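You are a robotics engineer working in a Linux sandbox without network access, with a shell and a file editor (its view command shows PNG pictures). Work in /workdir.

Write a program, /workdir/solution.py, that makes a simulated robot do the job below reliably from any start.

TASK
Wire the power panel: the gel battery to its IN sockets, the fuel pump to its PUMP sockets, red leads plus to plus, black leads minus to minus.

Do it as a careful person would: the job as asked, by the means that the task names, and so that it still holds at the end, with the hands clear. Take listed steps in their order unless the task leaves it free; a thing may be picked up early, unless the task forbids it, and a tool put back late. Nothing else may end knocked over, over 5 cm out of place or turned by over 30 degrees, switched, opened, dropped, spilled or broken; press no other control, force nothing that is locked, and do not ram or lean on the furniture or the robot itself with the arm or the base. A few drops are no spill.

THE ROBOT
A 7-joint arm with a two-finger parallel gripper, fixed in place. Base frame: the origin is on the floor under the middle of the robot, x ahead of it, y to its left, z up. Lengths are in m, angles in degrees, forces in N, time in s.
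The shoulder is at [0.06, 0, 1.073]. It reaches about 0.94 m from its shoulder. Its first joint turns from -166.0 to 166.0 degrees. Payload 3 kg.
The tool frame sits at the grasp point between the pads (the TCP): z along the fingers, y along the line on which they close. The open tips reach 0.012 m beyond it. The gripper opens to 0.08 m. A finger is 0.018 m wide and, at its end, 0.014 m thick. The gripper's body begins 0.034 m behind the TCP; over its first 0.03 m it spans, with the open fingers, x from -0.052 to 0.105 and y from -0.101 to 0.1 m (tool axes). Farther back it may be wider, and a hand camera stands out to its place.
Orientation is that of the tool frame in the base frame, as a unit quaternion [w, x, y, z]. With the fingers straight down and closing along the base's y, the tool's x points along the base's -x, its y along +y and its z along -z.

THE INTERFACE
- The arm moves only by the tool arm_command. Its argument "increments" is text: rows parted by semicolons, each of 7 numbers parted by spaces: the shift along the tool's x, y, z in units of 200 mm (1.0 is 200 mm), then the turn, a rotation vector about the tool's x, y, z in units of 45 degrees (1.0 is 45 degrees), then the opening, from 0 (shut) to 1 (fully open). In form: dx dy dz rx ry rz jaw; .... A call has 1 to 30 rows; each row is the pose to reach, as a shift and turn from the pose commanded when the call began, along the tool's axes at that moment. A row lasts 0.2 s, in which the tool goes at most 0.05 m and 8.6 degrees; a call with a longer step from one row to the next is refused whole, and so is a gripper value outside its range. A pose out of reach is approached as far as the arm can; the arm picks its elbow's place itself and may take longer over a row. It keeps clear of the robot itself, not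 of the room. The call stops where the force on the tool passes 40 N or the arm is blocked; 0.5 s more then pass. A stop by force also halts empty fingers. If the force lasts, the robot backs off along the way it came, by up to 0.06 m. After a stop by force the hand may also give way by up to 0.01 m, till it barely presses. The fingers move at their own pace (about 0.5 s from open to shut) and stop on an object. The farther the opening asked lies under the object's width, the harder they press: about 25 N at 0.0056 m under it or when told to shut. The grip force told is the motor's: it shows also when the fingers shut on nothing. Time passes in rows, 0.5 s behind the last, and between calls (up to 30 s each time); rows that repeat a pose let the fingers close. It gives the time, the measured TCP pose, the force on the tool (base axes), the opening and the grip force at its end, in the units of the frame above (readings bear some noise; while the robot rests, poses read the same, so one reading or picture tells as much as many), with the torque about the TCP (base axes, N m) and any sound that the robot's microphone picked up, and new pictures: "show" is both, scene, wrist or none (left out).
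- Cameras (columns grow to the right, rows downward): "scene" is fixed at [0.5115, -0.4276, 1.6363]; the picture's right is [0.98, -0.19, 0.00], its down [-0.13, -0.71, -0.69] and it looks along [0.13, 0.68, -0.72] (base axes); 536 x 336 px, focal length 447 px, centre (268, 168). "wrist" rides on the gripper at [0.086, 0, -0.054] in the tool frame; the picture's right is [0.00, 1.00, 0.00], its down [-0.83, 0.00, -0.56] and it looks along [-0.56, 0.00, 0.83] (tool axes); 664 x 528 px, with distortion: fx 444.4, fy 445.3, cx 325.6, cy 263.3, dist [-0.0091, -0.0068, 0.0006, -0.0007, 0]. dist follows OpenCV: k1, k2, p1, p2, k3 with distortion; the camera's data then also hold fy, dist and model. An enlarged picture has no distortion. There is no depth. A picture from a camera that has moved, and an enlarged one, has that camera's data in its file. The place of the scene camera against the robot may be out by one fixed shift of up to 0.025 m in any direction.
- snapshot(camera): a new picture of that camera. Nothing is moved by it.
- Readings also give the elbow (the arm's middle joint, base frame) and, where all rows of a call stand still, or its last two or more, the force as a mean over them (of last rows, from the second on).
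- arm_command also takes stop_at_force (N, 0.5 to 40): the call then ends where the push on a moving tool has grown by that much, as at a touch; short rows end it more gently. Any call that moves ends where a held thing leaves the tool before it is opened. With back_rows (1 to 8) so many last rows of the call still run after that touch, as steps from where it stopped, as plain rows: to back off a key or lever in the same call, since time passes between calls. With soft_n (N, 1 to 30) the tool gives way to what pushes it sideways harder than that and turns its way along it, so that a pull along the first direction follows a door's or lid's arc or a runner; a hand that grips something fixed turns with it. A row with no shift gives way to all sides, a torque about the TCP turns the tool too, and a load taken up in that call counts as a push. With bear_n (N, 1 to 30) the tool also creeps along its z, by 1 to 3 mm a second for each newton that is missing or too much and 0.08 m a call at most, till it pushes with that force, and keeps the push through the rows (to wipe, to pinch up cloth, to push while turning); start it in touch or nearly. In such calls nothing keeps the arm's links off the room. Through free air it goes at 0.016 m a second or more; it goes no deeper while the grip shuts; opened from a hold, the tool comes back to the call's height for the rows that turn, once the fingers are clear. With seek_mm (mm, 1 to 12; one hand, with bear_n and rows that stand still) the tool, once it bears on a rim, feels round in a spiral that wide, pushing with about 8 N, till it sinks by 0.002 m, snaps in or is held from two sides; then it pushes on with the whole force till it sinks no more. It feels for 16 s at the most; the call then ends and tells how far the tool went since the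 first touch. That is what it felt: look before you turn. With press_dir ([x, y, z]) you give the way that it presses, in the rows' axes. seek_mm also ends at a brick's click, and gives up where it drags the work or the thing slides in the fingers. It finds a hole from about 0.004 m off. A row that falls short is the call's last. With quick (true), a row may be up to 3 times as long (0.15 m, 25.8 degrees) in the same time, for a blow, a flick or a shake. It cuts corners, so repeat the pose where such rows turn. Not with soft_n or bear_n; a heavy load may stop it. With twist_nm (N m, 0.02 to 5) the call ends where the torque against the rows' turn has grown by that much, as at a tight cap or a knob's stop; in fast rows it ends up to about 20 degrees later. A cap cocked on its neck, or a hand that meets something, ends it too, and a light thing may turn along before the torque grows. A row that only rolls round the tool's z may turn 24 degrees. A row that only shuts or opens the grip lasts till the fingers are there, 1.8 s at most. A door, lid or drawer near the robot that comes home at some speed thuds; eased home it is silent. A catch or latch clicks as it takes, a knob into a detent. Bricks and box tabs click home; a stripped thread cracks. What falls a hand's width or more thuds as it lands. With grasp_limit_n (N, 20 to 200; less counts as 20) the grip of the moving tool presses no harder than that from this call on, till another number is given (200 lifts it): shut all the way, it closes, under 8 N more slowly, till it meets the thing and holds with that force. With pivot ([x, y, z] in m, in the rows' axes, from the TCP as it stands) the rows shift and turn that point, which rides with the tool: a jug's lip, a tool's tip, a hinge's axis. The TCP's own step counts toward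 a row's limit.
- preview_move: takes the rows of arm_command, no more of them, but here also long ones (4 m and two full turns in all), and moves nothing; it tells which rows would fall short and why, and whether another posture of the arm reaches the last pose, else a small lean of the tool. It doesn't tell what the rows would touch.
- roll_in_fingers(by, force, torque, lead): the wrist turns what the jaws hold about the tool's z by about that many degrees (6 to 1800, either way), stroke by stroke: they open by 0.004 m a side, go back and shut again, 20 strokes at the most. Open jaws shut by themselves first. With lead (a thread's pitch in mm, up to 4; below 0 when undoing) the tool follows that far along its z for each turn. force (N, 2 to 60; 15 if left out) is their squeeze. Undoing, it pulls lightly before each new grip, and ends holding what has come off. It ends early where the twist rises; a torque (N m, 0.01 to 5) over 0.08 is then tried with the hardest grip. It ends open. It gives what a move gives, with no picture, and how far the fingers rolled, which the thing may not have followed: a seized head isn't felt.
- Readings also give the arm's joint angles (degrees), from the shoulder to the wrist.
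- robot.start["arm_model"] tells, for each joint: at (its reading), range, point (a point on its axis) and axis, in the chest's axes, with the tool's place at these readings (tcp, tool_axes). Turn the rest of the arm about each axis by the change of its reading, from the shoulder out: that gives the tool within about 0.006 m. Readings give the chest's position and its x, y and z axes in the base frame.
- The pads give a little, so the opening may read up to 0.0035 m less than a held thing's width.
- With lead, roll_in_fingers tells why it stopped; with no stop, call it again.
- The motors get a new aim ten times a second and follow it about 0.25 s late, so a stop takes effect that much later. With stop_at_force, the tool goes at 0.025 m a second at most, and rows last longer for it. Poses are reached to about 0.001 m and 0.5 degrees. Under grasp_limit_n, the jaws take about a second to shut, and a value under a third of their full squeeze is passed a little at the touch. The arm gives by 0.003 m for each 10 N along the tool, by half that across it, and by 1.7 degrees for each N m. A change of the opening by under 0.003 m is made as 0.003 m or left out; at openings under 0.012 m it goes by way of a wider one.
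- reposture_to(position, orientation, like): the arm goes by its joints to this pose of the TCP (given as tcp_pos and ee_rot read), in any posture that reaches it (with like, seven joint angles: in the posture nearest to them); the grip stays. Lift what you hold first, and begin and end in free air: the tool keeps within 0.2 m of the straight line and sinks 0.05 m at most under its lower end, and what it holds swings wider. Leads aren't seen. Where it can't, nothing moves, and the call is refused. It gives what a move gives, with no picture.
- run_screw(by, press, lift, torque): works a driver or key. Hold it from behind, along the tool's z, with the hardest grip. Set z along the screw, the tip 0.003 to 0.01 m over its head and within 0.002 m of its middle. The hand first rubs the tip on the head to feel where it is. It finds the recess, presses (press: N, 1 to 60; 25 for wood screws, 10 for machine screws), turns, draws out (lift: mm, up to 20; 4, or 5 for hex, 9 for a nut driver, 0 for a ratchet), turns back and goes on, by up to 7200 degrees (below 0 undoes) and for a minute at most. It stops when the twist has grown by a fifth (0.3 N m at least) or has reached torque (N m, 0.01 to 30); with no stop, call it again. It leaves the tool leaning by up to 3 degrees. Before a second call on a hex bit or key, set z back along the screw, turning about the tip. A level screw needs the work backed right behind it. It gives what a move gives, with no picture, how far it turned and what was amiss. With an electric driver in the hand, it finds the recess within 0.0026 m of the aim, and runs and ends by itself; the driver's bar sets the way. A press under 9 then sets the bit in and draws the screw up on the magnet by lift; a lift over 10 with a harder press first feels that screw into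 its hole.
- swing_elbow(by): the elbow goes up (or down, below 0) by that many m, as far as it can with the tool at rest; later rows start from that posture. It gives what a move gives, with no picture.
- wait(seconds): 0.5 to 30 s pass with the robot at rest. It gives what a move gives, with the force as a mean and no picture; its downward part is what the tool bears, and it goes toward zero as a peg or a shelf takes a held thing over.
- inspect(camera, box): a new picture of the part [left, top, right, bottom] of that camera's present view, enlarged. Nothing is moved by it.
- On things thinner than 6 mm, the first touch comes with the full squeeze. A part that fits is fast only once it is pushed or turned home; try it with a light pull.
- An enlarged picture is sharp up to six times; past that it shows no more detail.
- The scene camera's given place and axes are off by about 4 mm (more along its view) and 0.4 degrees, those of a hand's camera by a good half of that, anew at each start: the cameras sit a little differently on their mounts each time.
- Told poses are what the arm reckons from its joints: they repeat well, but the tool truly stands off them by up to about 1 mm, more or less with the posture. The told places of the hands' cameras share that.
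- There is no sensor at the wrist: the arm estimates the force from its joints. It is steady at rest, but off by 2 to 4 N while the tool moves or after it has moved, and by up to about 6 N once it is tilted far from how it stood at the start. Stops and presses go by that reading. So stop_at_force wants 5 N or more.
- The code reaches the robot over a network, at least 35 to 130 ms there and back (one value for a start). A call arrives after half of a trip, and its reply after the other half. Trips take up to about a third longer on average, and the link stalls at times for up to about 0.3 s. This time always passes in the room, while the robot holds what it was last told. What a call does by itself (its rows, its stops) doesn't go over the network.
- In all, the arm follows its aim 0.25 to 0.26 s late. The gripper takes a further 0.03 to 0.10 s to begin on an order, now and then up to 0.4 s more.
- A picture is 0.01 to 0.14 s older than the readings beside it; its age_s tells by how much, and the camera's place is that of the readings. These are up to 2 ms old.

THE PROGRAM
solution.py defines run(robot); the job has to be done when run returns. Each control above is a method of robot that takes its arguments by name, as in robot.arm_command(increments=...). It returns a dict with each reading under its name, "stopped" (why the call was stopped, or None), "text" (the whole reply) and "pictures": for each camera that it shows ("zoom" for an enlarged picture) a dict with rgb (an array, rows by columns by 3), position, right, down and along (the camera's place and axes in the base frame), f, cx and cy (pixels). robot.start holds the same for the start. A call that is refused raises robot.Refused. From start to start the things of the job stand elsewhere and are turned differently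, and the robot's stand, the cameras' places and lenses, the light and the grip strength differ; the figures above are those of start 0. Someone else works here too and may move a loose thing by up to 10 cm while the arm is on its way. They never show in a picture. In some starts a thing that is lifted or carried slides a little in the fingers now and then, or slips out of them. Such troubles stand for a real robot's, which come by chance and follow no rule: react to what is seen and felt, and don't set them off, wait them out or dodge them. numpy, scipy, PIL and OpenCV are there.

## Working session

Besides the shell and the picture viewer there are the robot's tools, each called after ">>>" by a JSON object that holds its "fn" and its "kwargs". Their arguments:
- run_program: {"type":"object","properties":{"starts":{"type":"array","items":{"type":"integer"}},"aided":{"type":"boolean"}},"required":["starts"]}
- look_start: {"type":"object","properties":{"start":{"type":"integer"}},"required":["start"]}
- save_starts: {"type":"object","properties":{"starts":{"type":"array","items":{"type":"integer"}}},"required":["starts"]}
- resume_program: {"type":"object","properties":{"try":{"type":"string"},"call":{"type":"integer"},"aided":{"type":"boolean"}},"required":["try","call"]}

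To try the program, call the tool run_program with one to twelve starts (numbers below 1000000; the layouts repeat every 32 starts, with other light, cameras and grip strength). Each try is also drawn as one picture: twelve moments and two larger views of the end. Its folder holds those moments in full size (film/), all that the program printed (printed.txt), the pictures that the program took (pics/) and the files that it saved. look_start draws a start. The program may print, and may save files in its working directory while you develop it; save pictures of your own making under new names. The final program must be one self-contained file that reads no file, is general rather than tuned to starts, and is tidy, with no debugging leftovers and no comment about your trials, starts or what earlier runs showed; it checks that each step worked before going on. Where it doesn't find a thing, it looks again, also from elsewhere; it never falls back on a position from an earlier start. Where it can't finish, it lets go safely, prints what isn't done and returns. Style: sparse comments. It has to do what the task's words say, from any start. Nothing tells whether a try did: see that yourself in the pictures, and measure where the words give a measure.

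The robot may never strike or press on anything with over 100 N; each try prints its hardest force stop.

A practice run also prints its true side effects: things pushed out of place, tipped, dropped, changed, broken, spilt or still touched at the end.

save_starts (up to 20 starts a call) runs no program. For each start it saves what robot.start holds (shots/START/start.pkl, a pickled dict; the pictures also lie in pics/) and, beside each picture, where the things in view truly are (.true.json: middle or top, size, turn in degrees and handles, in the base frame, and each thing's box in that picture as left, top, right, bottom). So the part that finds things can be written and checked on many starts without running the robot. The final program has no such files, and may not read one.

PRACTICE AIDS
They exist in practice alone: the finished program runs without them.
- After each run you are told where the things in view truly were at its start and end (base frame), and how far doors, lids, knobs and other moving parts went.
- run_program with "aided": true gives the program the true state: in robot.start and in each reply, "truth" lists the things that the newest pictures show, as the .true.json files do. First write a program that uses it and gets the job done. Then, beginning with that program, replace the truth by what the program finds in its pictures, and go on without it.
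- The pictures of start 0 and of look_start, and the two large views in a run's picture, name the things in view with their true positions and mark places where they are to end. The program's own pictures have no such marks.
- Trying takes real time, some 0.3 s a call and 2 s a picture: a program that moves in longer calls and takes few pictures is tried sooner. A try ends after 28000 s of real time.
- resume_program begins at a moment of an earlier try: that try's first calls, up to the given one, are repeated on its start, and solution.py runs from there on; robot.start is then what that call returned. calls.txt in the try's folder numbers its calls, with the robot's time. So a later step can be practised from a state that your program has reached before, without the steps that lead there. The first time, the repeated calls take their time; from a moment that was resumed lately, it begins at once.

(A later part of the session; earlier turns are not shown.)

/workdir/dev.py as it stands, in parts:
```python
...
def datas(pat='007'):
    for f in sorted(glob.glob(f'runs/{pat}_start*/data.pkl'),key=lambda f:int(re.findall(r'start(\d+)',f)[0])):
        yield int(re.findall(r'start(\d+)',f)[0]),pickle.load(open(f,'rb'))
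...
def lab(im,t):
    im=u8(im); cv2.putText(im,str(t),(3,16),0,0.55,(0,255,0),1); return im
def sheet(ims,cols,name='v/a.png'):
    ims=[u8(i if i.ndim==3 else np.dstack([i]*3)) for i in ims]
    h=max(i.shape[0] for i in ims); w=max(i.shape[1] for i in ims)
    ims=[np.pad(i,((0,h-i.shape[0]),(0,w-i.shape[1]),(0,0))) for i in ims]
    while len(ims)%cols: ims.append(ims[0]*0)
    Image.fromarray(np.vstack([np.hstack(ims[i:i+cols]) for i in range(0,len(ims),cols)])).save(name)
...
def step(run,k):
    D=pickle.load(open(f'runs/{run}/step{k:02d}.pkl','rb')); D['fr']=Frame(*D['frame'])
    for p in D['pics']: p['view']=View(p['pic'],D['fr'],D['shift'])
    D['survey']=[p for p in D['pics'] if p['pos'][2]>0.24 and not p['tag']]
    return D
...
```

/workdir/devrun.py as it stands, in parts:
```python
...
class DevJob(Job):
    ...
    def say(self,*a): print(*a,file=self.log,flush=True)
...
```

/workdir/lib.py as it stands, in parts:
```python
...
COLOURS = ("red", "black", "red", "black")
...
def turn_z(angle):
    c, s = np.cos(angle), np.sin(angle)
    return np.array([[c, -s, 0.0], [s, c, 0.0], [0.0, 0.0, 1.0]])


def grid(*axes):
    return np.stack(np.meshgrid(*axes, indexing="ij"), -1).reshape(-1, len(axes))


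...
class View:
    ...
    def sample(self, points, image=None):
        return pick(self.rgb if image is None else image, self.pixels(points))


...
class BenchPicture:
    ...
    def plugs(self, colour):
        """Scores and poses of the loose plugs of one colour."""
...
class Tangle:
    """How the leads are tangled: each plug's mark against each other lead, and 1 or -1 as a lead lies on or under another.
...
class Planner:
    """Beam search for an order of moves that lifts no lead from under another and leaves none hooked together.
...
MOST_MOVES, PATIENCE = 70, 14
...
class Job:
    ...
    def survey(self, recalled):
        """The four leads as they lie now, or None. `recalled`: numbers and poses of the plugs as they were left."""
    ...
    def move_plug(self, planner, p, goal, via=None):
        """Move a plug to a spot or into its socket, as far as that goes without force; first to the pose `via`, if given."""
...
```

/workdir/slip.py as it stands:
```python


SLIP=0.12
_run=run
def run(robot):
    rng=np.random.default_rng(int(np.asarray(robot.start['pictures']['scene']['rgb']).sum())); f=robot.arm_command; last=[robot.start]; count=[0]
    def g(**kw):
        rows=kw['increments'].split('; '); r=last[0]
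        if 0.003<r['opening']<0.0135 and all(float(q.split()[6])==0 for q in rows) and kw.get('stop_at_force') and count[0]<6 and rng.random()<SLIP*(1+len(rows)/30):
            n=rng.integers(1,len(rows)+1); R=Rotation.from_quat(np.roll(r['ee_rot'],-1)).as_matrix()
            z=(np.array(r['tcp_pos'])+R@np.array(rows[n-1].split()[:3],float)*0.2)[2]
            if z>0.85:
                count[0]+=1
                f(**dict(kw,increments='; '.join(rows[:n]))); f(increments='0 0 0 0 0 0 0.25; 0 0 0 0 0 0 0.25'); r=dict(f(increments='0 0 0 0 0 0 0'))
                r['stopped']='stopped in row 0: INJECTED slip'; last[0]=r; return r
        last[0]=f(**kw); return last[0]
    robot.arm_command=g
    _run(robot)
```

>>> {"fn": "run_program", "kwargs": {"starts": [70401,70403,70411,70417,70419,70421,70423,70426,70427,70428,70429,70431]}}

```text
start 70401: the program ran to its end; ended at 667 s after 370 calls; force stops 0; side effects: none; picture: runs/026_start70401/film.png
truly, at the start (base frame, m): red lead middle [0.252, 0.368, 0.822]; red plug middle [0.299, 0.455, 0.826], turned -67.0 degrees; red plug middle [0.347, 0.34, 0.826], turned -67.0 degrees; black lead middle [0.518, 0.148, 0.822]; black plug middle [0.526, 0.246, 0.826], turned -43.0 degrees; black plug middle [0.616, 0.161, 0.826], turned -43.0 degrees; red lead middle [0.534, 0.078, 0.822]; red plug middle [0.536, 0.177, 0.826], turned -40.0 degrees; red plug middle [0.631, 0.097, 0.826], turned -40.0 degrees; black lead middle [0.79, -0.041, 0.822]; black plug middle [0.758, 0.052, 0.826], turned -20.0 degrees; black plug middle [0.874, 0.01, 0.826], turned -20.0 degrees
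truly, at the end (base frame, m): red lead middle [0.427, 0.335, 0.858]; red plug middle [0.437, 0.433, 0.868], turned -45.0 degrees; red plug middle [0.525, 0.345, 0.868], turned -45.0 degrees; black lead middle [0.451, 0.311, 0.861]; black plug middle [0.461, 0.409, 0.868], turned -45.0 degrees; black plug middle [0.549, 0.321, 0.868], turned -45.0 degrees; red lead middle [0.656, 0.107, 0.856]; red plug middle [0.66, 0.21, 0.868], turned -45.0 degrees; red plug middle [0.755, 0.115, 0.868], turned -45.0 degrees; black lead middle [0.678, 0.085, 0.86]; black plug middle [0.684, 0.186, 0.868], turned -44.0 degrees; black plug middle [0.779, 0.091, 0.868], turned -45.0 degrees
truly, parts that move: bench scale tare button slides from 0 (shut) to 2 (open) mm: -0 at the start, -0 to -0 on the way, -0 at the end
Done: the battery is wired to IN and the fuel pump to PUMP.

start 70403: the program ran to its end; ended at 435 s after 234 calls; force stops 0; side effects: none; picture: runs/026_start70403/film.png
truly, at the start (base frame, m): red lead middle [0.221, 0.359, 0.819]; red plug middle [0.216, 0.458, 0.826], turned -36.0 degrees; red plug middle [0.316, 0.385, 0.826], turned -36.0 degrees; black lead middle [0.477, 0.183, 0.823]; black plug middle [0.494, 0.28, 0.826], turned -49.0 degrees; black plug middle [0.575, 0.186, 0.826], turned -48.0 degrees; red lead middle [0.512, 0.149, 0.824]; red plug middle [0.517, 0.248, 0.826], turned -41.0 degrees; red plug middle [0.61, 0.165, 0.826], turned -42.0 degrees; black lead middle [0.651, -0.005, 0.822]; black plug middle [0.607, 0.083, 0.826], turned -12.0 degrees; black plug middle [0.728, 0.056, 0.826], turned -12.0 degrees; nitro engine middle [0.557, 0.647, 0.865], turned -65.0 degrees
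truly, at the end (base frame, m): red lead middle [0.392, 0.37, 0.86]; red plug middle [0.401, 0.468, 0.868], turned -45.0 degrees; red plug middle [0.49, 0.38, 0.868], turned -45.0 degrees; black lead middle [0.422, 0.339, 0.844]; black plug middle [0.425, 0.444, 0.868], turned -45.0 degrees; black plug middle [0.514, 0.356, 0.868], turned -45.0 degrees; red lead middle [0.606, 0.168, 0.86]; red plug middle [0.624, 0.246, 0.868], turned -45.0 degrees; red plug middle [0.72, 0.15, 0.868], turned -46.0 degrees; black lead middle [0.643, 0.12, 0.86]; black plug middle [0.648, 0.221, 0.868], turned -45.0 degrees; black plug middle [0.744, 0.126, 0.868], turned -45.0 degrees
truly, parts that move: bench scale tare button slides from 0 (shut) to 2 (open) mm: -0 at the start, -0 to -0 on the way, -0 at the end
Done: the battery is wired to IN and the fuel pump to PUMP.

start 70411: the program ran to its end; ended at 733 s after 395 calls; force stops 0; side effects: none; picture: runs/026_start70411/film.png
truly, at the start (base frame, m): red lead middle [0.375, 0.486, 0.822]; red plug middle [0.34, 0.579, 0.826], turned -18.0 degrees; red plug middle [0.458, 0.539, 0.826], turned -18.0 degrees; black lead middle [0.574, 0.294, 0.824]; black plug middle [0.584, 0.392, 0.826], turned -44.0 degrees; black plug middle [0.672, 0.306, 0.826], turned -45.0 degrees; red lead middle [0.613, 0.261, 0.824]; red plug middle [0.613, 0.361, 0.826], turned -37.0 degrees; red plug middle [0.707, 0.281, 0.826], turned -38.0 degrees; black lead middle [0.71, 0.118, 0.822]; black plug middle [0.74, 0.212, 0.826], turned -56.0 degrees; black plug middle [0.809, 0.109, 0.826], turned -56.0 degrees
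truly, at the end (base frame, m): red lead middle [0.497, 0.477, 0.861]; red plug middle [0.508, 0.574, 0.868], turned -45.0 degrees; red plug middle [0.596, 0.486, 0.868], turned -45.0 degrees; black lead middle [0.522, 0.452, 0.859]; black plug middle [0.532, 0.55, 0.868], turned -45.0 degrees; black plug middle [0.62, 0.462, 0.868], turned -45.0 degrees; red lead middle [0.725, 0.25, 0.859]; red plug middle [0.73, 0.351, 0.868], turned -45.0 degrees; red plug middle [0.826, 0.256, 0.868], turned -45.0 degrees; black lead middle [0.749, 0.226, 0.862]; black plug middle [0.754, 0.327, 0.868], turned -45.0 degrees; black plug middle [0.85, 0.232, 0.868], turned -45.0 degrees
truly, parts that move: bench scale tare button slides from 0 (shut) to 2 (open) mm: -0 at the start, -0 to -0 on the way, -0 at the end
Done: the battery is wired to IN and the fuel pump to PUMP.

start 70417: the program ran to its end; ended at 388 s after 222 calls; force stops 0; side effects: none; picture: runs/026_start70417/film.png
truly, at the start (base frame, m): red lead middle [0.404, 0.371, 0.822]; red plug middle [0.417, 0.469, 0.826], turned -46.0 degrees; red plug middle [0.503, 0.38, 0.826], turned -46.0 degrees; black lead middle [0.402, 0.309, 0.823]; black plug middle [0.437, 0.401, 0.826], turned -59.0 degrees; black plug middle [0.5, 0.294, 0.826], turned -60.0 degrees; red lead middle [0.548, 0.167, 0.822]; red plug middle [0.578, 0.261, 0.826], turned -57.0 degrees; red plug middle [0.646, 0.158, 0.826], turned -57.0 degrees; black lead middle [0.695, -0.001, 0.822]; black plug middle [0.674, 0.095, 0.826], turned -26.0 degrees; black plug middle [0.785, 0.04, 0.826], turned -26.0 degrees
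truly, at the end (base frame, m): red lead middle [0.427, 0.405, 0.859]; red plug middle [0.437, 0.504, 0.868], turned -45.0 degrees; red plug middle [0.525, 0.415, 0.868], turned -45.0 degrees; black lead middle [0.451, 0.382, 0.862]; black plug middle [0.461, 0.48, 0.868], turned -45.0 degrees; black plug middle [0.549, 0.391, 0.868], turned -45.0 degrees; red lead middle [0.654, 0.18, 0.859]; red plug middle [0.66, 0.281, 0.868], turned -45.0 degrees; red plug middle [0.755, 0.185, 0.868], turned -45.0 degrees; black lead middle [0.678, 0.156, 0.862]; black plug middle [0.684, 0.257, 0.868], turned -45.0 degrees; black plug middle [0.779, 0.162, 0.868], turned -45.0 degrees
truly, parts that move: bench scale tare button slides from 0 (shut) to 2 (open) mm: -0 at the start, -0 to -0 on the way, -0 at the end
Done: the battery is wired to IN and the fuel pump to PUMP.

start 70419: the program ran to its end; ended at 573 s after 306 calls; force stops 0; side effects: none; picture: runs/026_start70419/film.png
truly, at the start (base frame, m): red lead middle [0.22, 0.431, 0.822]; red plug middle [0.191, 0.525, 0.826], turned -22.0 degrees; red plug middle [0.306, 0.479, 0.826], turned -22.0 degrees; black lead middle [0.428, 0.234, 0.822]; black plug middle [0.437, 0.332, 0.826], turned -44.0 degrees; black plug middle [0.526, 0.246, 0.826], turned -44.0 degrees; red lead middle [0.457, 0.141, 0.82]; red plug middle [0.446, 0.239, 0.826], turned -33.0 degrees; red plug middle [0.551, 0.172, 0.826], turned -32.0 degrees; black lead middle [0.679, 0.022, 0.822]; black plug middle [0.642, 0.113, 0.826], turned -16.0 degrees; black plug middle [0.761, 0.078, 0.826], turned -16.0 degrees
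truly, at the end (base frame, m): red lead middle [0.356, 0.405, 0.861]; red plug middle [0.366, 0.504, 0.868], turned -45.0 degrees; red plug middle [0.454, 0.415, 0.868], turned -45.0 degrees; black lead middle [0.38, 0.381, 0.859]; black plug middle [0.39, 0.48, 0.868], turned -45.0 degrees; black plug middle [0.479, 0.391, 0.868], turned -45.0 degrees; red lead middle [0.584, 0.18, 0.859]; red plug middle [0.589, 0.281, 0.868], turned -45.0 degrees; red plug middle [0.684, 0.185, 0.868], turned -45.0 degrees; black lead middle [0.607, 0.156, 0.862]; black plug middle [0.613, 0.257, 0.868], turned -45.0 degrees; black plug middle [0.708, 0.161, 0.868], turned -45.0 degrees
truly, parts that move: bench scale tare button slides from 0 (shut) to 2 (open) mm: -0 at the start, -0 to -0 on the way, -0 at the end
Done: the battery is wired to IN and the fuel pump to PUMP.

start 70421: the program ran to its end; ended at 674 s after 361 calls; force stops 0; side effects: none; picture: runs/026_start70421/film.png
truly, at the start (base frame, m): red lead middle [0.346, 0.475, 0.822]; red plug middle [0.328, 0.572, 0.826], turned -28.0 degrees; red plug middle [0.437, 0.514, 0.826], turned -28.0 degrees; black lead middle [0.556, 0.294, 0.822]; black plug middle [0.569, 0.392, 0.826], turned -47.0 degrees; black plug middle [0.654, 0.301, 0.826], turned -47.0 degrees; red lead middle [0.556, 0.209, 0.822]; red plug middle [0.561, 0.308, 0.826], turned -42.0 degrees; red plug middle [0.653, 0.225, 0.826], turned -42.0 degrees; black lead middle [0.776, 0.065, 0.822]; black plug middle [0.772, 0.164, 0.826], turned -37.0 degrees; black plug middle [0.872, 0.089, 0.826], turned -37.0 degrees
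truly, at the end (base frame, m): red lead middle [0.461, 0.446, 0.858]; red plug middle [0.472, 0.539, 0.868], turned -45.0 degrees; red plug middle [0.561, 0.45, 0.868], turned -45.0 degrees; black lead middle [0.487, 0.417, 0.858]; black plug middle [0.496, 0.515, 0.868], turned -45.0 degrees; black plug middle [0.585, 0.426, 0.868], turned -45.0 degrees; red lead middle [0.691, 0.213, 0.858]; red plug middle [0.695, 0.316, 0.868], turned -45.0 degrees; red plug middle [0.79, 0.221, 0.868], turned -45.0 degrees; black lead middle [0.713, 0.191, 0.862]; black plug middle [0.719, 0.292, 0.868], turned -45.0 degrees; black plug middle [0.815, 0.196, 0.868], turned -45.0 degrees
truly, parts that move: bench scale tare button slides from 0 (shut) to 2 (open) mm: -0 at the start, -0 to -0 on the way, -0 at the end
Done: the battery is wired to IN and the fuel pump to PUMP.

start 70423: the program ran to its end; ended at 573 s after 301 calls; force stops 0; side effects: none; picture: runs/026_start70423/film.png
truly, at the start (base frame, m): red lead middle [0.346, 0.461, 0.824]; red plug middle [0.326, 0.558, 0.826], turned -28.0 degrees; red plug middle [0.436, 0.5, 0.826], turned -27.0 degrees; black lead middle [0.423, 0.362, 0.823]; black plug middle [0.472, 0.449, 0.826], turned -67.0 degrees; black plug middle [0.518, 0.333, 0.826], turned -68.0 degrees; red lead middle [0.569, 0.22, 0.822]; red plug middle [0.603, 0.315, 0.826], turned -52.0 degrees; red plug middle [0.659, 0.22, 0.826], turned -49.0 degrees; black lead middle [0.628, 0.159, 0.824]; black plug middle [0.631, 0.255, 0.826], turned -43.0 degrees; black plug middle [0.728, 0.178, 0.826], turned -41.0 degrees
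truly, at the end (base frame, m): red lead middle [0.462, 0.441, 0.86]; red plug middle [0.472, 0.539, 0.868], turned -45.0 degrees; red plug middle [0.561, 0.45, 0.868], turned -45.0 degrees; black lead middle [0.494, 0.416, 0.843]; black plug middle [0.496, 0.515, 0.868], turned -45.0 degrees; black plug middle [0.585, 0.426, 0.868], turned -45.0 degrees; red lead middle [0.689, 0.215, 0.861]; red plug middle [0.695, 0.316, 0.868], turned -45.0 degrees; red plug middle [0.791, 0.221, 0.868], turned -45.0 degrees; black lead middle [0.714, 0.191, 0.859]; black plug middle [0.719, 0.292, 0.868], turned -45.0 degrees; black plug middle [0.815, 0.197, 0.868], turned -45.0 degrees
truly, parts that move: bench scale tare button slides from 0 (shut) to 2 (open) mm: -0 at the start, -0 to -0 on the way, -0 at the end
Done: the battery is wired to IN and the fuel pump to PUMP.

start 70426: the program ran to its end; ended at 429 s after 237 calls; force stops 0; side effects: none; picture: runs/026_start70426/film.png
truly, at the start (base frame, m): red lead middle [0.37, 0.393, 0.822]; red plug middle [0.376, 0.491, 0.826], turned -43.0 degrees; red plug middle [0.468, 0.407, 0.826], turned -43.0 degrees; black lead middle [0.48, 0.282, 0.822]; black plug middle [0.512, 0.375, 0.826], turned -58.0 degrees; black plug middle [0.578, 0.27, 0.826], turned -58.0 degrees; red lead middle [0.604, 0.193, 0.822]; red plug middle [0.656, 0.277, 0.826], turned -69.0 degrees; red plug middle [0.697, 0.16, 0.826], turned -71.0 degrees; black lead middle [0.797, 0.012, 0.822]; black plug middle [0.755, 0.102, 0.826], turned -14.0 degrees; black plug middle [0.876, 0.072, 0.826], turned -14.0 degrees
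truly, at the end (base frame, m): red lead middle [0.498, 0.405, 0.861]; red plug middle [0.508, 0.503, 0.868], turned -45.0 degrees; red plug middle [0.596, 0.415, 0.868], turned -44.0 degrees; black lead middle [0.522, 0.381, 0.859]; black plug middle [0.532, 0.479, 0.868], turned -45.0 degrees; black plug middle [0.62, 0.391, 0.868], turned -45.0 degrees; red lead middle [0.723, 0.178, 0.86]; red plug middle [0.73, 0.281, 0.868], turned -45.0 degrees; red plug middle [0.826, 0.185, 0.868], turned -45.0 degrees; black lead middle [0.751, 0.156, 0.86]; black plug middle [0.754, 0.257, 0.868], turned -45.0 degrees; black plug middle [0.85, 0.161, 0.868], turned -45.0 degrees
truly, parts that move: bench scale tare button slides from 0 (shut) to 2 (open) mm: -0 at the start, -0 to -0 on the way, -0 at the end
Done: the battery is wired to IN and the fuel pump to PUMP.

start 70427: the program ran to its end; ended at 451 s after 252 calls; force stops 0; side effects: none; picture: runs/026_start70427/film.png
truly, at the start (base frame, m): red lead middle [0.425, 0.354, 0.822]; red plug middle [0.461, 0.446, 0.826], turned -60.0 degrees; red plug middle [0.523, 0.339, 0.826], turned -60.0 degrees; black lead middle [0.591, 0.239, 0.824]; black plug middle [0.578, 0.337, 0.826], turned -31.0 degrees; black plug middle [0.684, 0.272, 0.826], turned -31.0 degrees; red lead middle [0.621, 0.195, 0.822]; red plug middle [0.629, 0.293, 0.826], turned -43.0 degrees; red plug middle [0.719, 0.208, 0.826], turned -43.0 degrees; black lead middle [0.746, 0.043, 0.822]; black plug middle [0.801, 0.125, 0.826], turned -73.0 degrees; black plug middle [0.838, 0.007, 0.826], turned -73.0 degrees
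truly, at the end (base frame, m): red lead middle [0.496, 0.404, 0.86]; red plug middle [0.508, 0.503, 0.868], turned -45.0 degrees; red plug middle [0.596, 0.415, 0.868], turned -45.0 degrees; black lead middle [0.523, 0.382, 0.86]; black plug middle [0.532, 0.479, 0.868], turned -45.0 degrees; black plug middle [0.62, 0.391, 0.868], turned -45.0 degrees; red lead middle [0.725, 0.18, 0.859]; red plug middle [0.73, 0.281, 0.868], turned -45.0 degrees; red plug middle [0.826, 0.185, 0.868], turned -45.0 degrees; black lead middle [0.749, 0.155, 0.862]; black plug middle [0.754, 0.257, 0.868], turned -45.0 degrees; black plug middle [0.85, 0.161, 0.868], turned -45.0 degrees
truly, parts that move: bench scale tare button slides from 0 (shut) to 2 (open) mm: -0 at the start, -0 to -0 on the way, -0 at the end
Done: the battery is wired to IN and the fuel pump to PUMP.

start 70428: the program ran to its end; ended at 516 s after 284 calls; force stops 0; side effects: none; picture: runs/026_start70428/film.png
truly, at the start (base frame, m): red lead middle [0.295, 0.598, 0.822]; red plug middle [0.337, 0.687, 0.826], turned -64.0 degrees; red plug middle [0.391, 0.575, 0.826], turned -64.0 degrees; black lead middle [0.555, 0.324, 0.822]; black plug middle [0.568, 0.422, 0.826], turned -44.0 degrees; black plug middle [0.654, 0.333, 0.826], turned -47.0 degrees; red lead middle [0.54, 0.363, 0.824]; red plug middle [0.536, 0.461, 0.826], turned -36.0 degrees; red plug middle [0.636, 0.388, 0.826], turned -36.0 degrees; black lead middle [0.743, 0.145, 0.822]; black plug middle [0.749, 0.244, 0.826], turned -42.0 degrees; black plug middle [0.841, 0.161, 0.826], turned -42.0 degrees
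truly, at the end (base frame, m): red lead middle [0.462, 0.512, 0.861]; red plug middle [0.472, 0.61, 0.868], turned -45.0 degrees; red plug middle [0.56, 0.521, 0.868], turned -45.0 degrees; black lead middle [0.487, 0.489, 0.855]; black plug middle [0.496, 0.586, 0.868], turned -45.0 degrees; black plug middle [0.585, 0.497, 0.868], turned -45.0 degrees; red lead middle [0.689, 0.285, 0.858]; red plug middle [0.695, 0.387, 0.868], turned -45.0 degrees; red plug middle [0.79, 0.292, 0.868], turned -45.0 degrees; black lead middle [0.719, 0.26, 0.86]; black plug middle [0.719, 0.363, 0.868], turned -45.0 degrees; black plug middle [0.814, 0.268, 0.868], turned -45.0 degrees
truly, parts that move: bench scale tare button slides from 0 (shut) to 2 (open) mm: -0 at the start, -0 to -0 on the way, -0 at the end
Done: the battery is wired to IN and the fuel pump to PUMP.

start 70429: the program ran to its end; ended at 548 s after 301 calls; force stops 0; side effects: none; picture: runs/026_start70429/film.png
truly, at the start (base frame, m): red lead middle [0.35, 0.474, 0.822]; red plug middle [0.331, 0.571, 0.826], turned -28.0 degrees; red plug middle [0.44, 0.513, 0.826], turned -28.0 degrees; black lead middle [0.516, 0.265, 0.823]; black plug middle [0.536, 0.362, 0.826], turned -50.0 degrees; black plug middle [0.615, 0.267, 0.826], turned -50.0 degrees; red lead middle [0.589, 0.232, 0.822]; red plug middle [0.589, 0.331, 0.826], turned -39.0 degrees; red plug middle [0.685, 0.253, 0.826], turned -39.0 degrees; black lead middle [0.754, 0.068, 0.822]; black plug middle [0.738, 0.165, 0.826], turned -29.0 degrees; black plug middle [0.846, 0.104, 0.826], turned -29.0 degrees
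truly, at the end (base frame, m): red lead middle [0.462, 0.441, 0.862]; red plug middle [0.472, 0.539, 0.868], turned -45.0 degrees; red plug middle [0.561, 0.451, 0.868], turned -45.0 degrees; black lead middle [0.486, 0.417, 0.86]; black plug middle [0.496, 0.515, 0.868], turned -45.0 degrees; black plug middle [0.585, 0.427, 0.868], turned -45.0 degrees; red lead middle [0.689, 0.215, 0.861]; red plug middle [0.695, 0.316, 0.868], turned -45.0 degrees; red plug middle [0.79, 0.221, 0.868], turned -45.0 degrees; black lead middle [0.713, 0.191, 0.859]; black plug middle [0.719, 0.292, 0.868], turned -45.0 degrees; black plug middle [0.815, 0.197, 0.868], turned -45.0 degrees
truly, parts that move: bench scale tare button slides from 0 (shut) to 2 (open) mm: -0 at the start, -0 to -0 on the way, -0 at the end
Done: the battery is wired to IN and the fuel pump to PUMP.

start 70431: the program ran to its end; ended at 479 s after 267 calls; force stops 0; side effects: none; picture: runs/026_start70431/film.png
truly, at the start (base frame, m): red lead middle [0.335, 0.542, 0.822]; red plug middle [0.332, 0.64, 0.826], turned -37.0 degrees; red plug middle [0.431, 0.566, 0.826], turned -37.0 degrees; black lead middle [0.461, 0.42, 0.822]; black plug middle [0.458, 0.519, 0.826], turned -37.0 degrees; black plug middle [0.557, 0.443, 0.826], turned -37.0 degrees; red lead middle [0.627, 0.28, 0.822]; red plug middle [0.633, 0.378, 0.826], turned -42.0 degrees; red plug middle [0.725, 0.295, 0.826], turned -42.0 degrees; black lead middle [0.732, 0.148, 0.822]; black plug middle [0.786, 0.23, 0.826], turned -72.0 degrees; black plug middle [0.824, 0.112, 0.826], turned -72.0 degrees
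truly, at the end (base frame, m): red lead middle [0.462, 0.511, 0.862]; red plug middle [0.472, 0.61, 0.868], turned -45.0 degrees; red plug middle [0.561, 0.521, 0.868], turned -45.0 degrees; black lead middle [0.486, 0.487, 0.859]; black plug middle [0.496, 0.585, 0.868], turned -45.0 degrees; black plug middle [0.585, 0.497, 0.868], turned -45.0 degrees; red lead middle [0.69, 0.285, 0.86]; red plug middle [0.695, 0.387, 0.868], turned -45.0 degrees; red plug middle [0.791, 0.291, 0.868], turned -45.0 degrees; black lead middle [0.713, 0.261, 0.862]; black plug middle [0.719, 0.363, 0.868], turned -45.0 degrees; black plug middle [0.815, 0.267, 0.868], turned -45.0 degrees
truly, parts that move: bench scale tare button slides from 0 (shut) to 2 (open) mm: -0 at the start, -0 to -0 on the way, -0 at the end
Done: the battery is wired to IN and the fuel pump to PUMP.
```

```bash
cd /workdir && cat > t18.py <<'E'
from dev import *
ims={}
for f in sorted(glob.glob('runs/02[1-3]_*/step00.pkl')):
    run=f.split('/')[1]; s=int(re.findall(r'start(\d+)',f)[0])%32
    D=step(run,0); V=[p['view'] for p in D['pics'][:2]]
    xs,zs=np.arange(-0.31,0.31,0.00095),np.arange(0.098,0.02,-0.00125)
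    G=grid(xs,[0],zs).reshape(len(xs),len(zs),3); n=(G[...,0]>0.017).astype(int)
    ims[s]=lab(np.swapaxes(sum(v.sample(G)*(n==i)[...,None] for i,v in enumerate(V)),0,1),s)
sheet([ims[k] for k in sorted(ims)],2); print(len(ims))
E
python3 t18.py
```

```text
32
```

View /workdir/v/a.png

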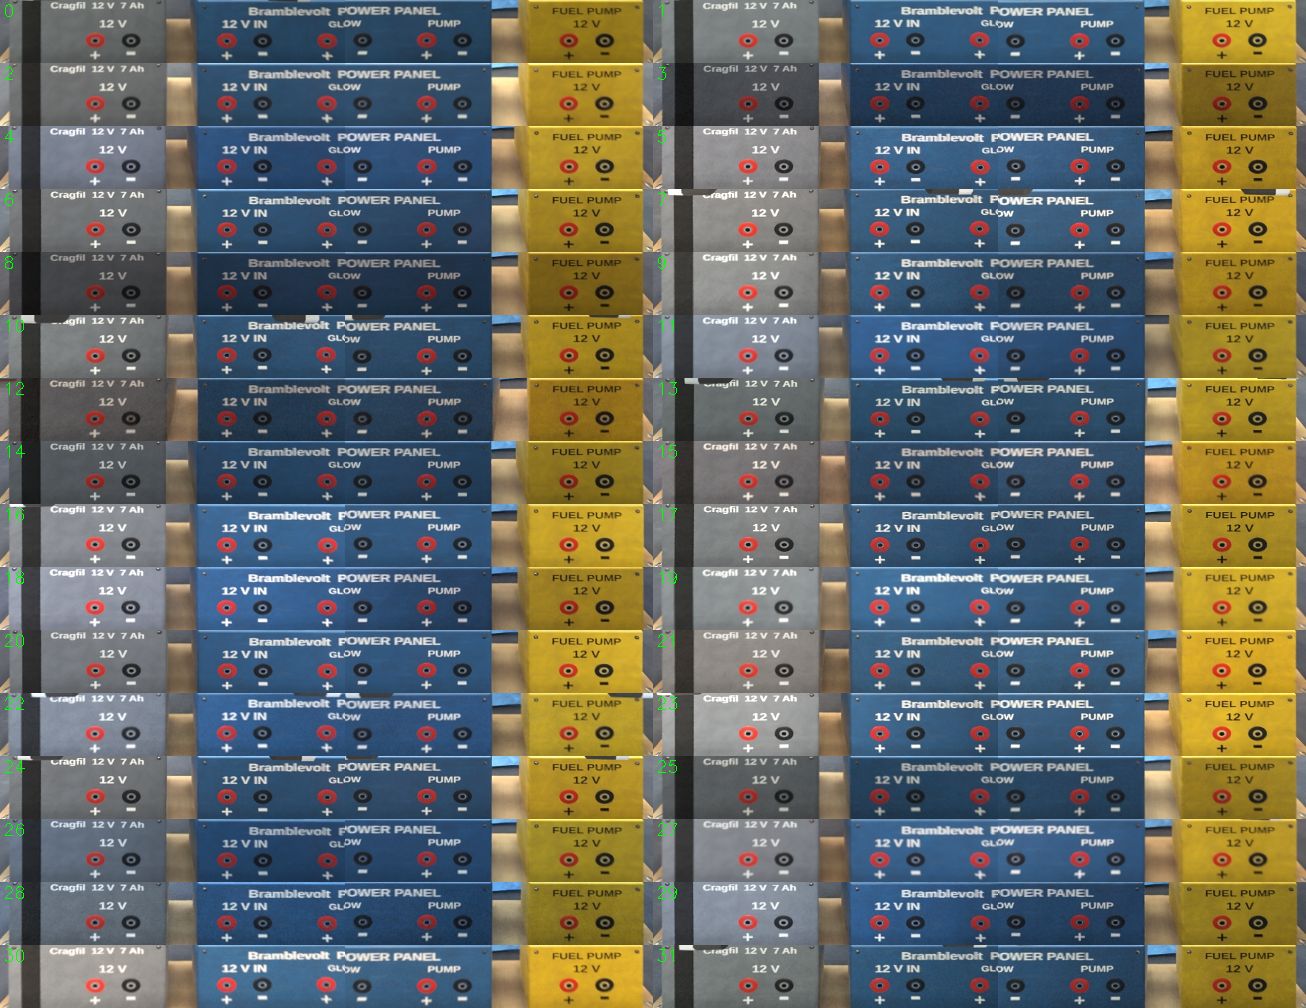

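```bash
cd /workdir && cp -r src src_026 && cat > scr.py <<'E'


_find=DevJob.find_sockets
def scrambled(self,rough):
    if not _find(self,rough): return False
    rng=np.random.default_rng(int(np.asarray(self.robot.start['pictures']['scene']['rgb']).sum())+1)
    for i in rng.permutation(4)[:2]:
        leads=self.survey([]); P=leads[i].plugs.copy(); c=P[:,:2].mean(0)
        dx=rng.uniform(0.04,0.1)*rng.choice([-1,1]); dx*=-1 if abs(c[0]+dx)>0.3 else 1; a=rng.uniform(-0.5,0.5)-P[:,2].mean()
        G=P.copy(); G[:,:2]=c+[dx,0]+(P[:,:2]-c)@turn_z(a)[:2,:2].T; G[:,2]+=a; G[:,1]+=rng.uniform(-0.07,-0.05)-G[:,1].max()
        for n,end in enumerate((1,0) if dx>0 else (0,1)):
            if n: leads=self.survey([])
            pl=Planner(leads,Tangle(leads),[[]]*8); p=int(np.argmin(np.linalg.norm(pl.plugs[:,:2]-P[end,:2],axis=1)+[COLOURS[q//2]!=COLOURS[i] for q in range(8)]))
            self.move_plug(pl,p,G[end])
    self.tried=[]; self.D['pics']=[]; self.odd=[]; self.say('SCRAMBLED')
    return True
DevJob.find_sockets=scrambled
SLIP=0.04; MOST_MOVES=50
E
cat lib.py devrun.py slip.py scr.py > solution.py; python3 -c "import solution"
```

```text
(no output)
```

>>> {"fn": "run_program", "kwargs": {"starts": [4096,4098,4100,4102,4103,4104,4106,4108,4109,4111]}}

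```text
start 4096: the program ran to its end; ended at 717 s after 435 calls; force stops 0; side effects: none; picture: runs/027_start4096/film.png
truly, at the start (base frame, m): red lead middle [0.328, 0.375, 0.822]; red plug middle [0.369, 0.465, 0.826], turned -63.0 degrees; red plug middle [0.425, 0.355, 0.826], turned -63.0 degrees; black lead middle [0.492, 0.216, 0.824]; black plug middle [0.497, 0.315, 0.826], turned -42.0 degrees; black plug middle [0.59, 0.232, 0.826], turned -42.0 degrees; red lead middle [0.573, 0.175, 0.822]; red plug middle [0.586, 0.273, 0.826], turned -46.0 degrees; red plug middle [0.672, 0.183, 0.826], turned -46.0 degrees; black lead middle [0.747, -0.057, 0.822]; black plug middle [0.755, 0.042, 0.826], turned -43.0 degrees; black plug middle [0.845, -0.043, 0.826], turned -43.0 degrees; pinion gear middle [0.47, 0.738, 0.824], turned -45.0 degrees; clutch shoe middle [0.51, 0.717, 0.822], turned -6.0 degrees; clutch shoe middle [0.492, 0.737, 0.822], turned -9.0 degrees; clutch nut middle [0.469, 0.759, 0.83], turned -35.0 degrees
truly, at the end (base frame, m): red lead middle [0.498, 0.334, 0.861]; red plug middle [0.508, 0.433, 0.868], turned -45.0 degrees; red plug middle [0.596, 0.345, 0.868], turned -45.0 degrees; black lead middle [0.521, 0.311, 0.858]; black plug middle [0.532, 0.409, 0.868], turned -45.0 degrees; black plug middle [0.62, 0.32, 0.868], turned -45.0 degrees; red lead middle [0.726, 0.107, 0.858]; red plug middle [0.73, 0.21, 0.868], turned -44.0 degrees; red plug middle [0.826, 0.115, 0.868], turned -45.0 degrees; black lead middle [0.749, 0.086, 0.859]; black plug middle [0.754, 0.186, 0.868], turned -45.0 degrees; black plug middle [0.85, 0.091, 0.868], turned -45.0 degrees
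truly, parts that move: bench scale tare button slides from 0 (shut) to 2 (open) mm: -0 at the start, -0 to -0 on the way, -0 at the end
None [1 1 1 1 1 1 1 1] moves 18 j3 51 plan8 9stop

start 4098: the program ran to its end; ended at 755 s after 430 calls; force stops 0; side effects: none; picture: runs/027_start4098/film.png
truly, at the start (base frame, m): red lead middle [0.35, 0.422, 0.822]; red plug middle [0.403, 0.505, 0.826], turned -71.0 degrees; red plug middle [0.443, 0.388, 0.826], turned -71.0 degrees; black lead middle [0.506, 0.299, 0.822]; black plug middle [0.526, 0.396, 0.826], turned -50.0 degrees; black plug middle [0.605, 0.3, 0.826], turned -50.0 degrees; red lead middle [0.624, 0.163, 0.822]; red plug middle [0.645, 0.26, 0.826], turned -52.0 degrees; red plug middle [0.722, 0.163, 0.826], turned -52.0 degrees; black lead middle [0.793, 0.035, 0.822]; black plug middle [0.782, 0.133, 0.826], turned -33.0 degrees; black plug middle [0.887, 0.066, 0.826], turned -33.0 degrees
truly, at the end (base frame, m): red lead middle [0.508, 0.415, 0.85]; red plug middle [0.508, 0.503, 0.868], turned -45.0 degrees; red plug middle [0.596, 0.415, 0.868], turned -45.0 degrees; black lead middle [0.525, 0.386, 0.844]; black plug middle [0.532, 0.479, 0.868], turned -45.0 degrees; black plug middle [0.62, 0.391, 0.868], turned -45.0 degrees; red lead middle [0.721, 0.18, 0.86]; red plug middle [0.73, 0.281, 0.868], turned -45.0 degrees; red plug middle [0.826, 0.185, 0.868], turned -45.0 degrees; black lead middle [0.751, 0.156, 0.86]; black plug middle [0.754, 0.257, 0.868], turned -45.0 degrees; black plug middle [0.85, 0.161, 0.868], turned -45.0 degrees
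truly, parts that move: bench scale tare button slides from 0 (shut) to 2 (open) mm: -0 at the start, -0 to -0 on the way, -0 at the end
None [1 1 1 1 1 1 1 1] moves 19 j3 63 0k 1k 2k 3k 3stop

start 4100: the program ran to its end; ended at 619 s after 377 calls; force stops 0; side effects: none; picture: runs/027_start4100/film.png
truly, at the start (base frame, m): red lead middle [0.351, 0.32, 0.821]; red plug middle [0.331, 0.417, 0.826], turned -27.0 degrees; red plug middle [0.441, 0.361, 0.826], turned -27.0 degrees; black lead middle [0.491, 0.251, 0.822]; black plug middle [0.498, 0.349, 0.826], turned -43.0 degrees; black plug middle [0.589, 0.265, 0.826], turned -43.0 degrees; red lead middle [0.607, 0.101, 0.822]; red plug middle [0.644, 0.192, 0.826], turned -61.0 degrees; red plug middle [0.705, 0.084, 0.826], turned -61.0 degrees; black lead middle [0.76, -0.038, 0.822]; black plug middle [0.8, 0.052, 0.826], turned -63.0 degrees; black plug middle [0.857, -0.058, 0.826], turned -63.0 degrees
truly, at the end (base frame, m): red lead middle [0.499, 0.336, 0.854]; red plug middle [0.508, 0.433, 0.868], turned -45.0 degrees; red plug middle [0.596, 0.344, 0.868], turned -45.0 degrees; black lead middle [0.524, 0.311, 0.853]; black plug middle [0.532, 0.409, 0.868], turned -45.0 degrees; black plug middle [0.62, 0.32, 0.868], turned -45.0 degrees; red lead middle [0.723, 0.107, 0.861]; red plug middle [0.73, 0.21, 0.868], turned -45.0 degrees; red plug middle [0.826, 0.114, 0.868], turned -45.0 degrees; black lead middle [0.751, 0.085, 0.86]; black plug middle [0.754, 0.186, 0.868], turned -45.0 degrees; black plug middle [0.85, 0.09, 0.868], turned -45.0 degrees
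truly, parts that move: bench scale tare button slides from 0 (shut) to 2 (open) mm: -0 at the start, -0 to -0 on the way, -0 at the end
None [1 1 1 1 1 1 1 1] moves 15 j3 68 plan10 2stop 5stop 7stop 11stop

start 4102: the program ran to its end; ended at 502 s after 294 calls; force stops 0; side effects: none; picture: runs/027_start4102/film.png
truly, at the start (base frame, m): red lead middle [0.341, 0.463, 0.822]; red plug middle [0.375, 0.556, 0.826], turned -59.0 degrees; red plug middle [0.439, 0.45, 0.826], turned -59.0 degrees; black lead middle [0.491, 0.277, 0.822]; black plug middle [0.524, 0.371, 0.826], turned -59.0 degrees; black plug middle [0.59, 0.259, 0.826], turned -61.0 degrees; red lead middle [0.608, 0.234, 0.824]; red plug middle [0.618, 0.318, 0.826], turned -49.0 degrees; red plug middle [0.712, 0.258, 0.826], turned -45.0 degrees; black lead middle [0.662, 0.157, 0.822]; black plug middle [0.667, 0.256, 0.826], turned -41.0 degrees; black plug middle [0.759, 0.174, 0.826], turned -41.0 degrees
truly, at the end (base frame, m): red lead middle [0.463, 0.443, 0.859]; red plug middle [0.472, 0.539, 0.868], turned -45.0 degrees; red plug middle [0.561, 0.451, 0.868], turned -45.0 degrees; black lead middle [0.485, 0.415, 0.86]; black plug middle [0.496, 0.515, 0.868], turned -45.0 degrees; black plug middle [0.585, 0.427, 0.868], turned -45.0 degrees; red lead middle [0.691, 0.215, 0.858]; red plug middle [0.695, 0.316, 0.868], turned -45.0 degrees; red plug middle [0.79, 0.221, 0.868], turned -45.0 degrees; black lead middle [0.715, 0.189, 0.861]; black plug middle [0.719, 0.292, 0.868], turned -45.0 degrees; black plug middle [0.814, 0.197, 0.868], turned -45.0 degrees
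truly, parts that move: bench scale tare button slides from 0 (shut) to 2 (open) mm: -0 at the start, -0 to -0 on the way, -0 at the end
None [1 1 1 1 1 1 1 1] moves 10 j3 50 plan9 4stop

start 4103: the program ran to its end; ended at 696 s after 412 calls; force stops 1, the hardest at 40 N; side effects: none; picture: runs/027_start4103/film.png
truly, at the start (base frame, m): red lead middle [0.398, 0.403, 0.823]; red plug middle [0.424, 0.5, 0.826], turned -51.0 degrees; red plug middle [0.493, 0.403, 0.826], turned -50.0 degrees; black lead middle [0.474, 0.352, 0.822]; black plug middle [0.461, 0.452, 0.826], turned -30.0 degrees; black plug middle [0.562, 0.386, 0.826], turned -27.0 degrees; red lead middle [0.608, 0.22, 0.822]; red plug middle [0.601, 0.318, 0.826], turned -35.0 degrees; red plug middle [0.703, 0.248, 0.826], turned -35.0 degrees; black lead middle [0.654, 0.087, 0.821]; black plug middle [0.694, 0.177, 0.826], turned -63.0 degrees; black plug middle [0.75, 0.067, 0.826], turned -63.0 degrees
truly, at the end (base frame, m): red lead middle [0.464, 0.442, 0.855]; red plug middle [0.472, 0.539, 0.868], turned -45.0 degrees; red plug middle [0.561, 0.451, 0.868], turned -45.0 degrees; black lead middle [0.487, 0.417, 0.857]; black plug middle [0.496, 0.515, 0.868], turned -45.0 degrees; black plug middle [0.585, 0.427, 0.868], turned -45.0 degrees; red lead middle [0.689, 0.217, 0.856]; red plug middle [0.695, 0.316, 0.868], turned -173.0 degrees; red plug middle [0.79, 0.221, 0.868], turned -45.0 degrees; black lead middle [0.715, 0.189, 0.86]; black plug middle [0.719, 0.292, 0.868], turned -45.0 degrees; black plug middle [0.815, 0.197, 0.868], turned -45.0 degrees
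truly, parts that move: bench scale tare button slides from 0 (shut) to 2 (open) mm: -0 at the start, -0 to -0 on the way, -0 at the end
None [1 1 1 1 1 1 1 1] moves 17 j3 50 plan12 5stop 7stop

start 4104: the program ran to its end; ended at 812 s after 502 calls; force stops 0; side effects: none; picture: runs/027_start4104/film.png
truly, at the start (base frame, m): red lead middle [0.396, 0.27, 0.823]; red plug middle [0.408, 0.368, 0.826], turned -46.0 degrees; red plug middle [0.494, 0.279, 0.826], turned -46.0 degrees; black lead middle [0.456, 0.255, 0.822]; black plug middle [0.49, 0.347, 0.826], turned -59.0 degrees; black plug middle [0.554, 0.241, 0.826], turned -59.0 degrees; red lead middle [0.598, 0.16, 0.822]; red plug middle [0.618, 0.257, 0.826], turned -50.0 degrees; red plug middle [0.697, 0.161, 0.826], turned -50.0 degrees; black lead middle [0.769, -0.015, 0.822]; black plug middle [0.778, 0.083, 0.826], turned -44.0 degrees; black plug middle [0.868, -0.003, 0.826], turned -44.0 degrees
truly, at the end (base frame, m): red lead middle [0.498, 0.335, 0.856]; red plug middle [0.508, 0.433, 0.868], turned -45.0 degrees; red plug middle [0.596, 0.344, 0.868], turned -45.0 degrees; black lead middle [0.527, 0.31, 0.857]; black plug middle [0.532, 0.409, 0.868], turned -45.0 degrees; black plug middle [0.62, 0.32, 0.868], turned -45.0 degrees; red lead middle [0.725, 0.112, 0.853]; red plug middle [0.73, 0.21, 0.868], turned -45.0 degrees; red plug middle [0.826, 0.115, 0.868], turned -45.0 degrees; black lead middle [0.747, 0.087, 0.855]; black plug middle [0.754, 0.186, 0.868], turned -45.0 degrees; black plug middle [0.85, 0.09, 0.868], turned -44.0 degrees
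truly, parts that move: bench scale tare button slides from 0 (shut) to 2 (open) mm: -0 at the start, -0 to -0 on the way, -0 at the end
None [1 1 1 1 1 1 1 1] moves 22 j3 55 plan13 0stop 3stop 8stop 15stop

start 4106: the program ran to its end; ended at 579 s after 345 calls; force stops 0; side effects: none; picture: runs/027_start4106/film.png
truly, at the start (base frame, m): red lead middle [0.303, 0.302, 0.821]; red plug middle [0.292, 0.399, 0.826], turned -31.0 degrees; red plug middle [0.398, 0.335, 0.826], turned -35.0 degrees; black lead middle [0.421, 0.233, 0.822]; black plug middle [0.454, 0.326, 0.826], turned -58.0 degrees; black plug middle [0.519, 0.22, 0.826], turned -58.0 degrees; red lead middle [0.567, 0.099, 0.822]; red plug middle [0.617, 0.185, 0.826], turned -69.0 degrees; red plug middle [0.661, 0.069, 0.826], turned -69.0 degrees; black lead middle [0.686, -0.05, 0.822]; black plug middle [0.741, 0.033, 0.826], turned -72.0 degrees; black plug middle [0.778, -0.085, 0.826], turned -72.0 degrees
truly, at the end (base frame, m): red lead middle [0.462, 0.299, 0.861]; red plug middle [0.472, 0.397, 0.868], turned -45.0 degrees; red plug middle [0.561, 0.309, 0.868], turned -45.0 degrees; black lead middle [0.486, 0.275, 0.859]; black plug middle [0.496, 0.373, 0.868], turned -45.0 degrees; black plug middle [0.585, 0.285, 0.868], turned -45.0 degrees; red lead middle [0.689, 0.073, 0.862]; red plug middle [0.695, 0.175, 0.868], turned -45.0 degrees; red plug middle [0.791, 0.079, 0.868], turned -45.0 degrees; black lead middle [0.714, 0.049, 0.859]; black plug middle [0.719, 0.151, 0.868], turned -45.0 degrees; black plug middle [0.815, 0.055, 0.868], turned -45.0 degrees
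truly, parts that move: bench scale tare button slides from 0 (shut) to 2 (open) mm: -0 at the start, -0 to -0 on the way, -0 at the end
None [1 1 1 1 1 1 1 1] moves 13 j3 48 plan12 9stop

start 4108: the program ran to its end; ended at 713 s after 432 calls; force stops 0; side effects: none; picture: runs/027_start4108/film.png
truly, at the start (base frame, m): red lead middle [0.395, 0.433, 0.822]; red plug middle [0.39, 0.531, 0.826], turned -36.0 degrees; red plug middle [0.491, 0.459, 0.826], turned -36.0 degrees; black lead middle [0.522, 0.269, 0.822]; black plug middle [0.509, 0.366, 0.826], turned -31.0 degrees; black plug middle [0.615, 0.302, 0.826], turned -31.0 degrees; red lead middle [0.648, 0.169, 0.822]; red plug middle [0.64, 0.268, 0.826], turned -34.0 degrees; red plug middle [0.742, 0.198, 0.826], turned -34.0 degrees; black lead middle [0.748, 0.036, 0.822]; black plug middle [0.738, 0.134, 0.826], turned -33.0 degrees; black plug middle [0.842, 0.066, 0.826], turned -33.0 degrees
truly, at the end (base frame, m): red lead middle [0.498, 0.405, 0.86]; red plug middle [0.508, 0.503, 0.868], turned -45.0 degrees; red plug middle [0.596, 0.415, 0.868], turned -45.0 degrees; black lead middle [0.529, 0.375, 0.857]; black plug middle [0.532, 0.479, 0.868], turned -45.0 degrees; black plug middle [0.62, 0.391, 0.868], turned -62.0 degrees; red lead middle [0.726, 0.179, 0.856]; red plug middle [0.73, 0.281, 0.868], turned -45.0 degrees; red plug middle [0.826, 0.185, 0.868], turned -45.0 degrees; black lead middle [0.75, 0.156, 0.859]; black plug middle [0.755, 0.257, 0.868], turned -45.0 degrees; black plug middle [0.85, 0.161, 0.868], turned -45.0 degrees
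truly, parts that move: bench scale tare button slides from 0 (shut) to 2 (open) mm: -0 at the start, -0 to -0 on the way, -0 at the end
None [1 1 1 1 1 1 1 1] moves 18 j3 37 plan11 5stop 9stop 12stop

start 4109: the program ran to its end; ended at 754 s after 454 calls; force stops 0; side effects: none; picture: runs/027_start4109/film.png
truly, at the start (base frame, m): red lead middle [0.261, 0.324, 0.82]; red plug middle [0.27, 0.423, 0.826], turned -44.0 degrees; red plug middle [0.359, 0.336, 0.826], turned -44.0 degrees; black lead middle [0.411, 0.235, 0.822]; black plug middle [0.474, 0.311, 0.826], turned -79.0 degrees; black plug middle [0.499, 0.189, 0.826], turned -79.0 degrees; red lead middle [0.553, 0.1, 0.822]; red plug middle [0.571, 0.197, 0.826], turned -50.0 degrees; red plug middle [0.652, 0.103, 0.826], turned -50.0 degrees; black lead middle [0.628, -0.028, 0.82]; black plug middle [0.665, 0.063, 0.826], turned -61.0 degrees; black plug middle [0.726, -0.045, 0.826], turned -61.0 degrees
truly, at the end (base frame, m): red lead middle [0.426, 0.335, 0.862]; red plug middle [0.437, 0.433, 0.868], turned -45.0 degrees; red plug middle [0.525, 0.344, 0.868], turned -45.0 degrees; black lead middle [0.451, 0.311, 0.859]; black plug middle [0.461, 0.409, 0.868], turned -45.0 degrees; black plug middle [0.549, 0.32, 0.868], turned -45.0 degrees; red lead middle [0.649, 0.112, 0.862]; red plug middle [0.66, 0.21, 0.868], turned -45.0 degrees; red plug middle [0.755, 0.114, 0.868], turned -45.0 degrees; black lead middle [0.678, 0.085, 0.859]; black plug middle [0.684, 0.186, 0.868], turned -45.0 degrees; black plug middle [0.779, 0.09, 0.868], turned -45.0 degrees
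truly, parts that move: bench scale tare button slides from 0 (shut) to 2 (open) mm: -0 at the start, -0 to -0 on the way, -0 at the end
None [1 1 1 1 1 1 1 1] moves 19 j3 134 plan11 0stop 3stop 7stop

start 4111: the program ran to its end; ended at 717 s after 436 calls; force stops 0; side effects: none; picture: runs/027_start4111/film.png
truly, at the start (base frame, m): red lead middle [0.272, 0.37, 0.822]; red plug middle [0.269, 0.469, 0.826], turned -37.0 degrees; red plug middle [0.368, 0.394, 0.826], turned -37.0 degrees; black lead middle [0.404, 0.202, 0.821]; black plug middle [0.424, 0.298, 0.826], turned -51.0 degrees; black plug middle [0.502, 0.202, 0.826], turned -51.0 degrees; red lead middle [0.524, 0.106, 0.822]; red plug middle [0.569, 0.193, 0.826], turned -66.0 degrees; red plug middle [0.619, 0.08, 0.826], turned -66.0 degrees; black lead middle [0.66, 0.042, 0.825]; black plug middle [0.661, 0.142, 0.826], turned -40.0 degrees; black plug middle [0.756, 0.063, 0.826], turned -40.0 degrees
truly, at the end (base frame, m): red lead middle [0.427, 0.335, 0.858]; red plug middle [0.437, 0.433, 0.868], turned -45.0 degrees; red plug middle [0.525, 0.345, 0.868], turned -45.0 degrees; black lead middle [0.461, 0.301, 0.853]; black plug middle [0.461, 0.409, 0.868], turned -45.0 degrees; black plug middle [0.549, 0.32, 0.868], turned -45.0 degrees; red lead middle [0.654, 0.109, 0.861]; red plug middle [0.66, 0.21, 0.868], turned -45.0 degrees; red plug middle [0.755, 0.115, 0.868], turned -44.0 degrees; black lead middle [0.679, 0.085, 0.863]; black plug middle [0.684, 0.186, 0.868], turned -45.0 degrees; black plug middle [0.779, 0.091, 0.868], turned -45.0 degrees
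truly, parts that move: bench scale tare button slides from 0 (shut) to 2 (open) mm: -0 at the start, -0 to -0 on the way, -0 at the end
None [1 1 1 1 1 1 1 1] moves 19 j3 54 plan16 14stop 16stop
```

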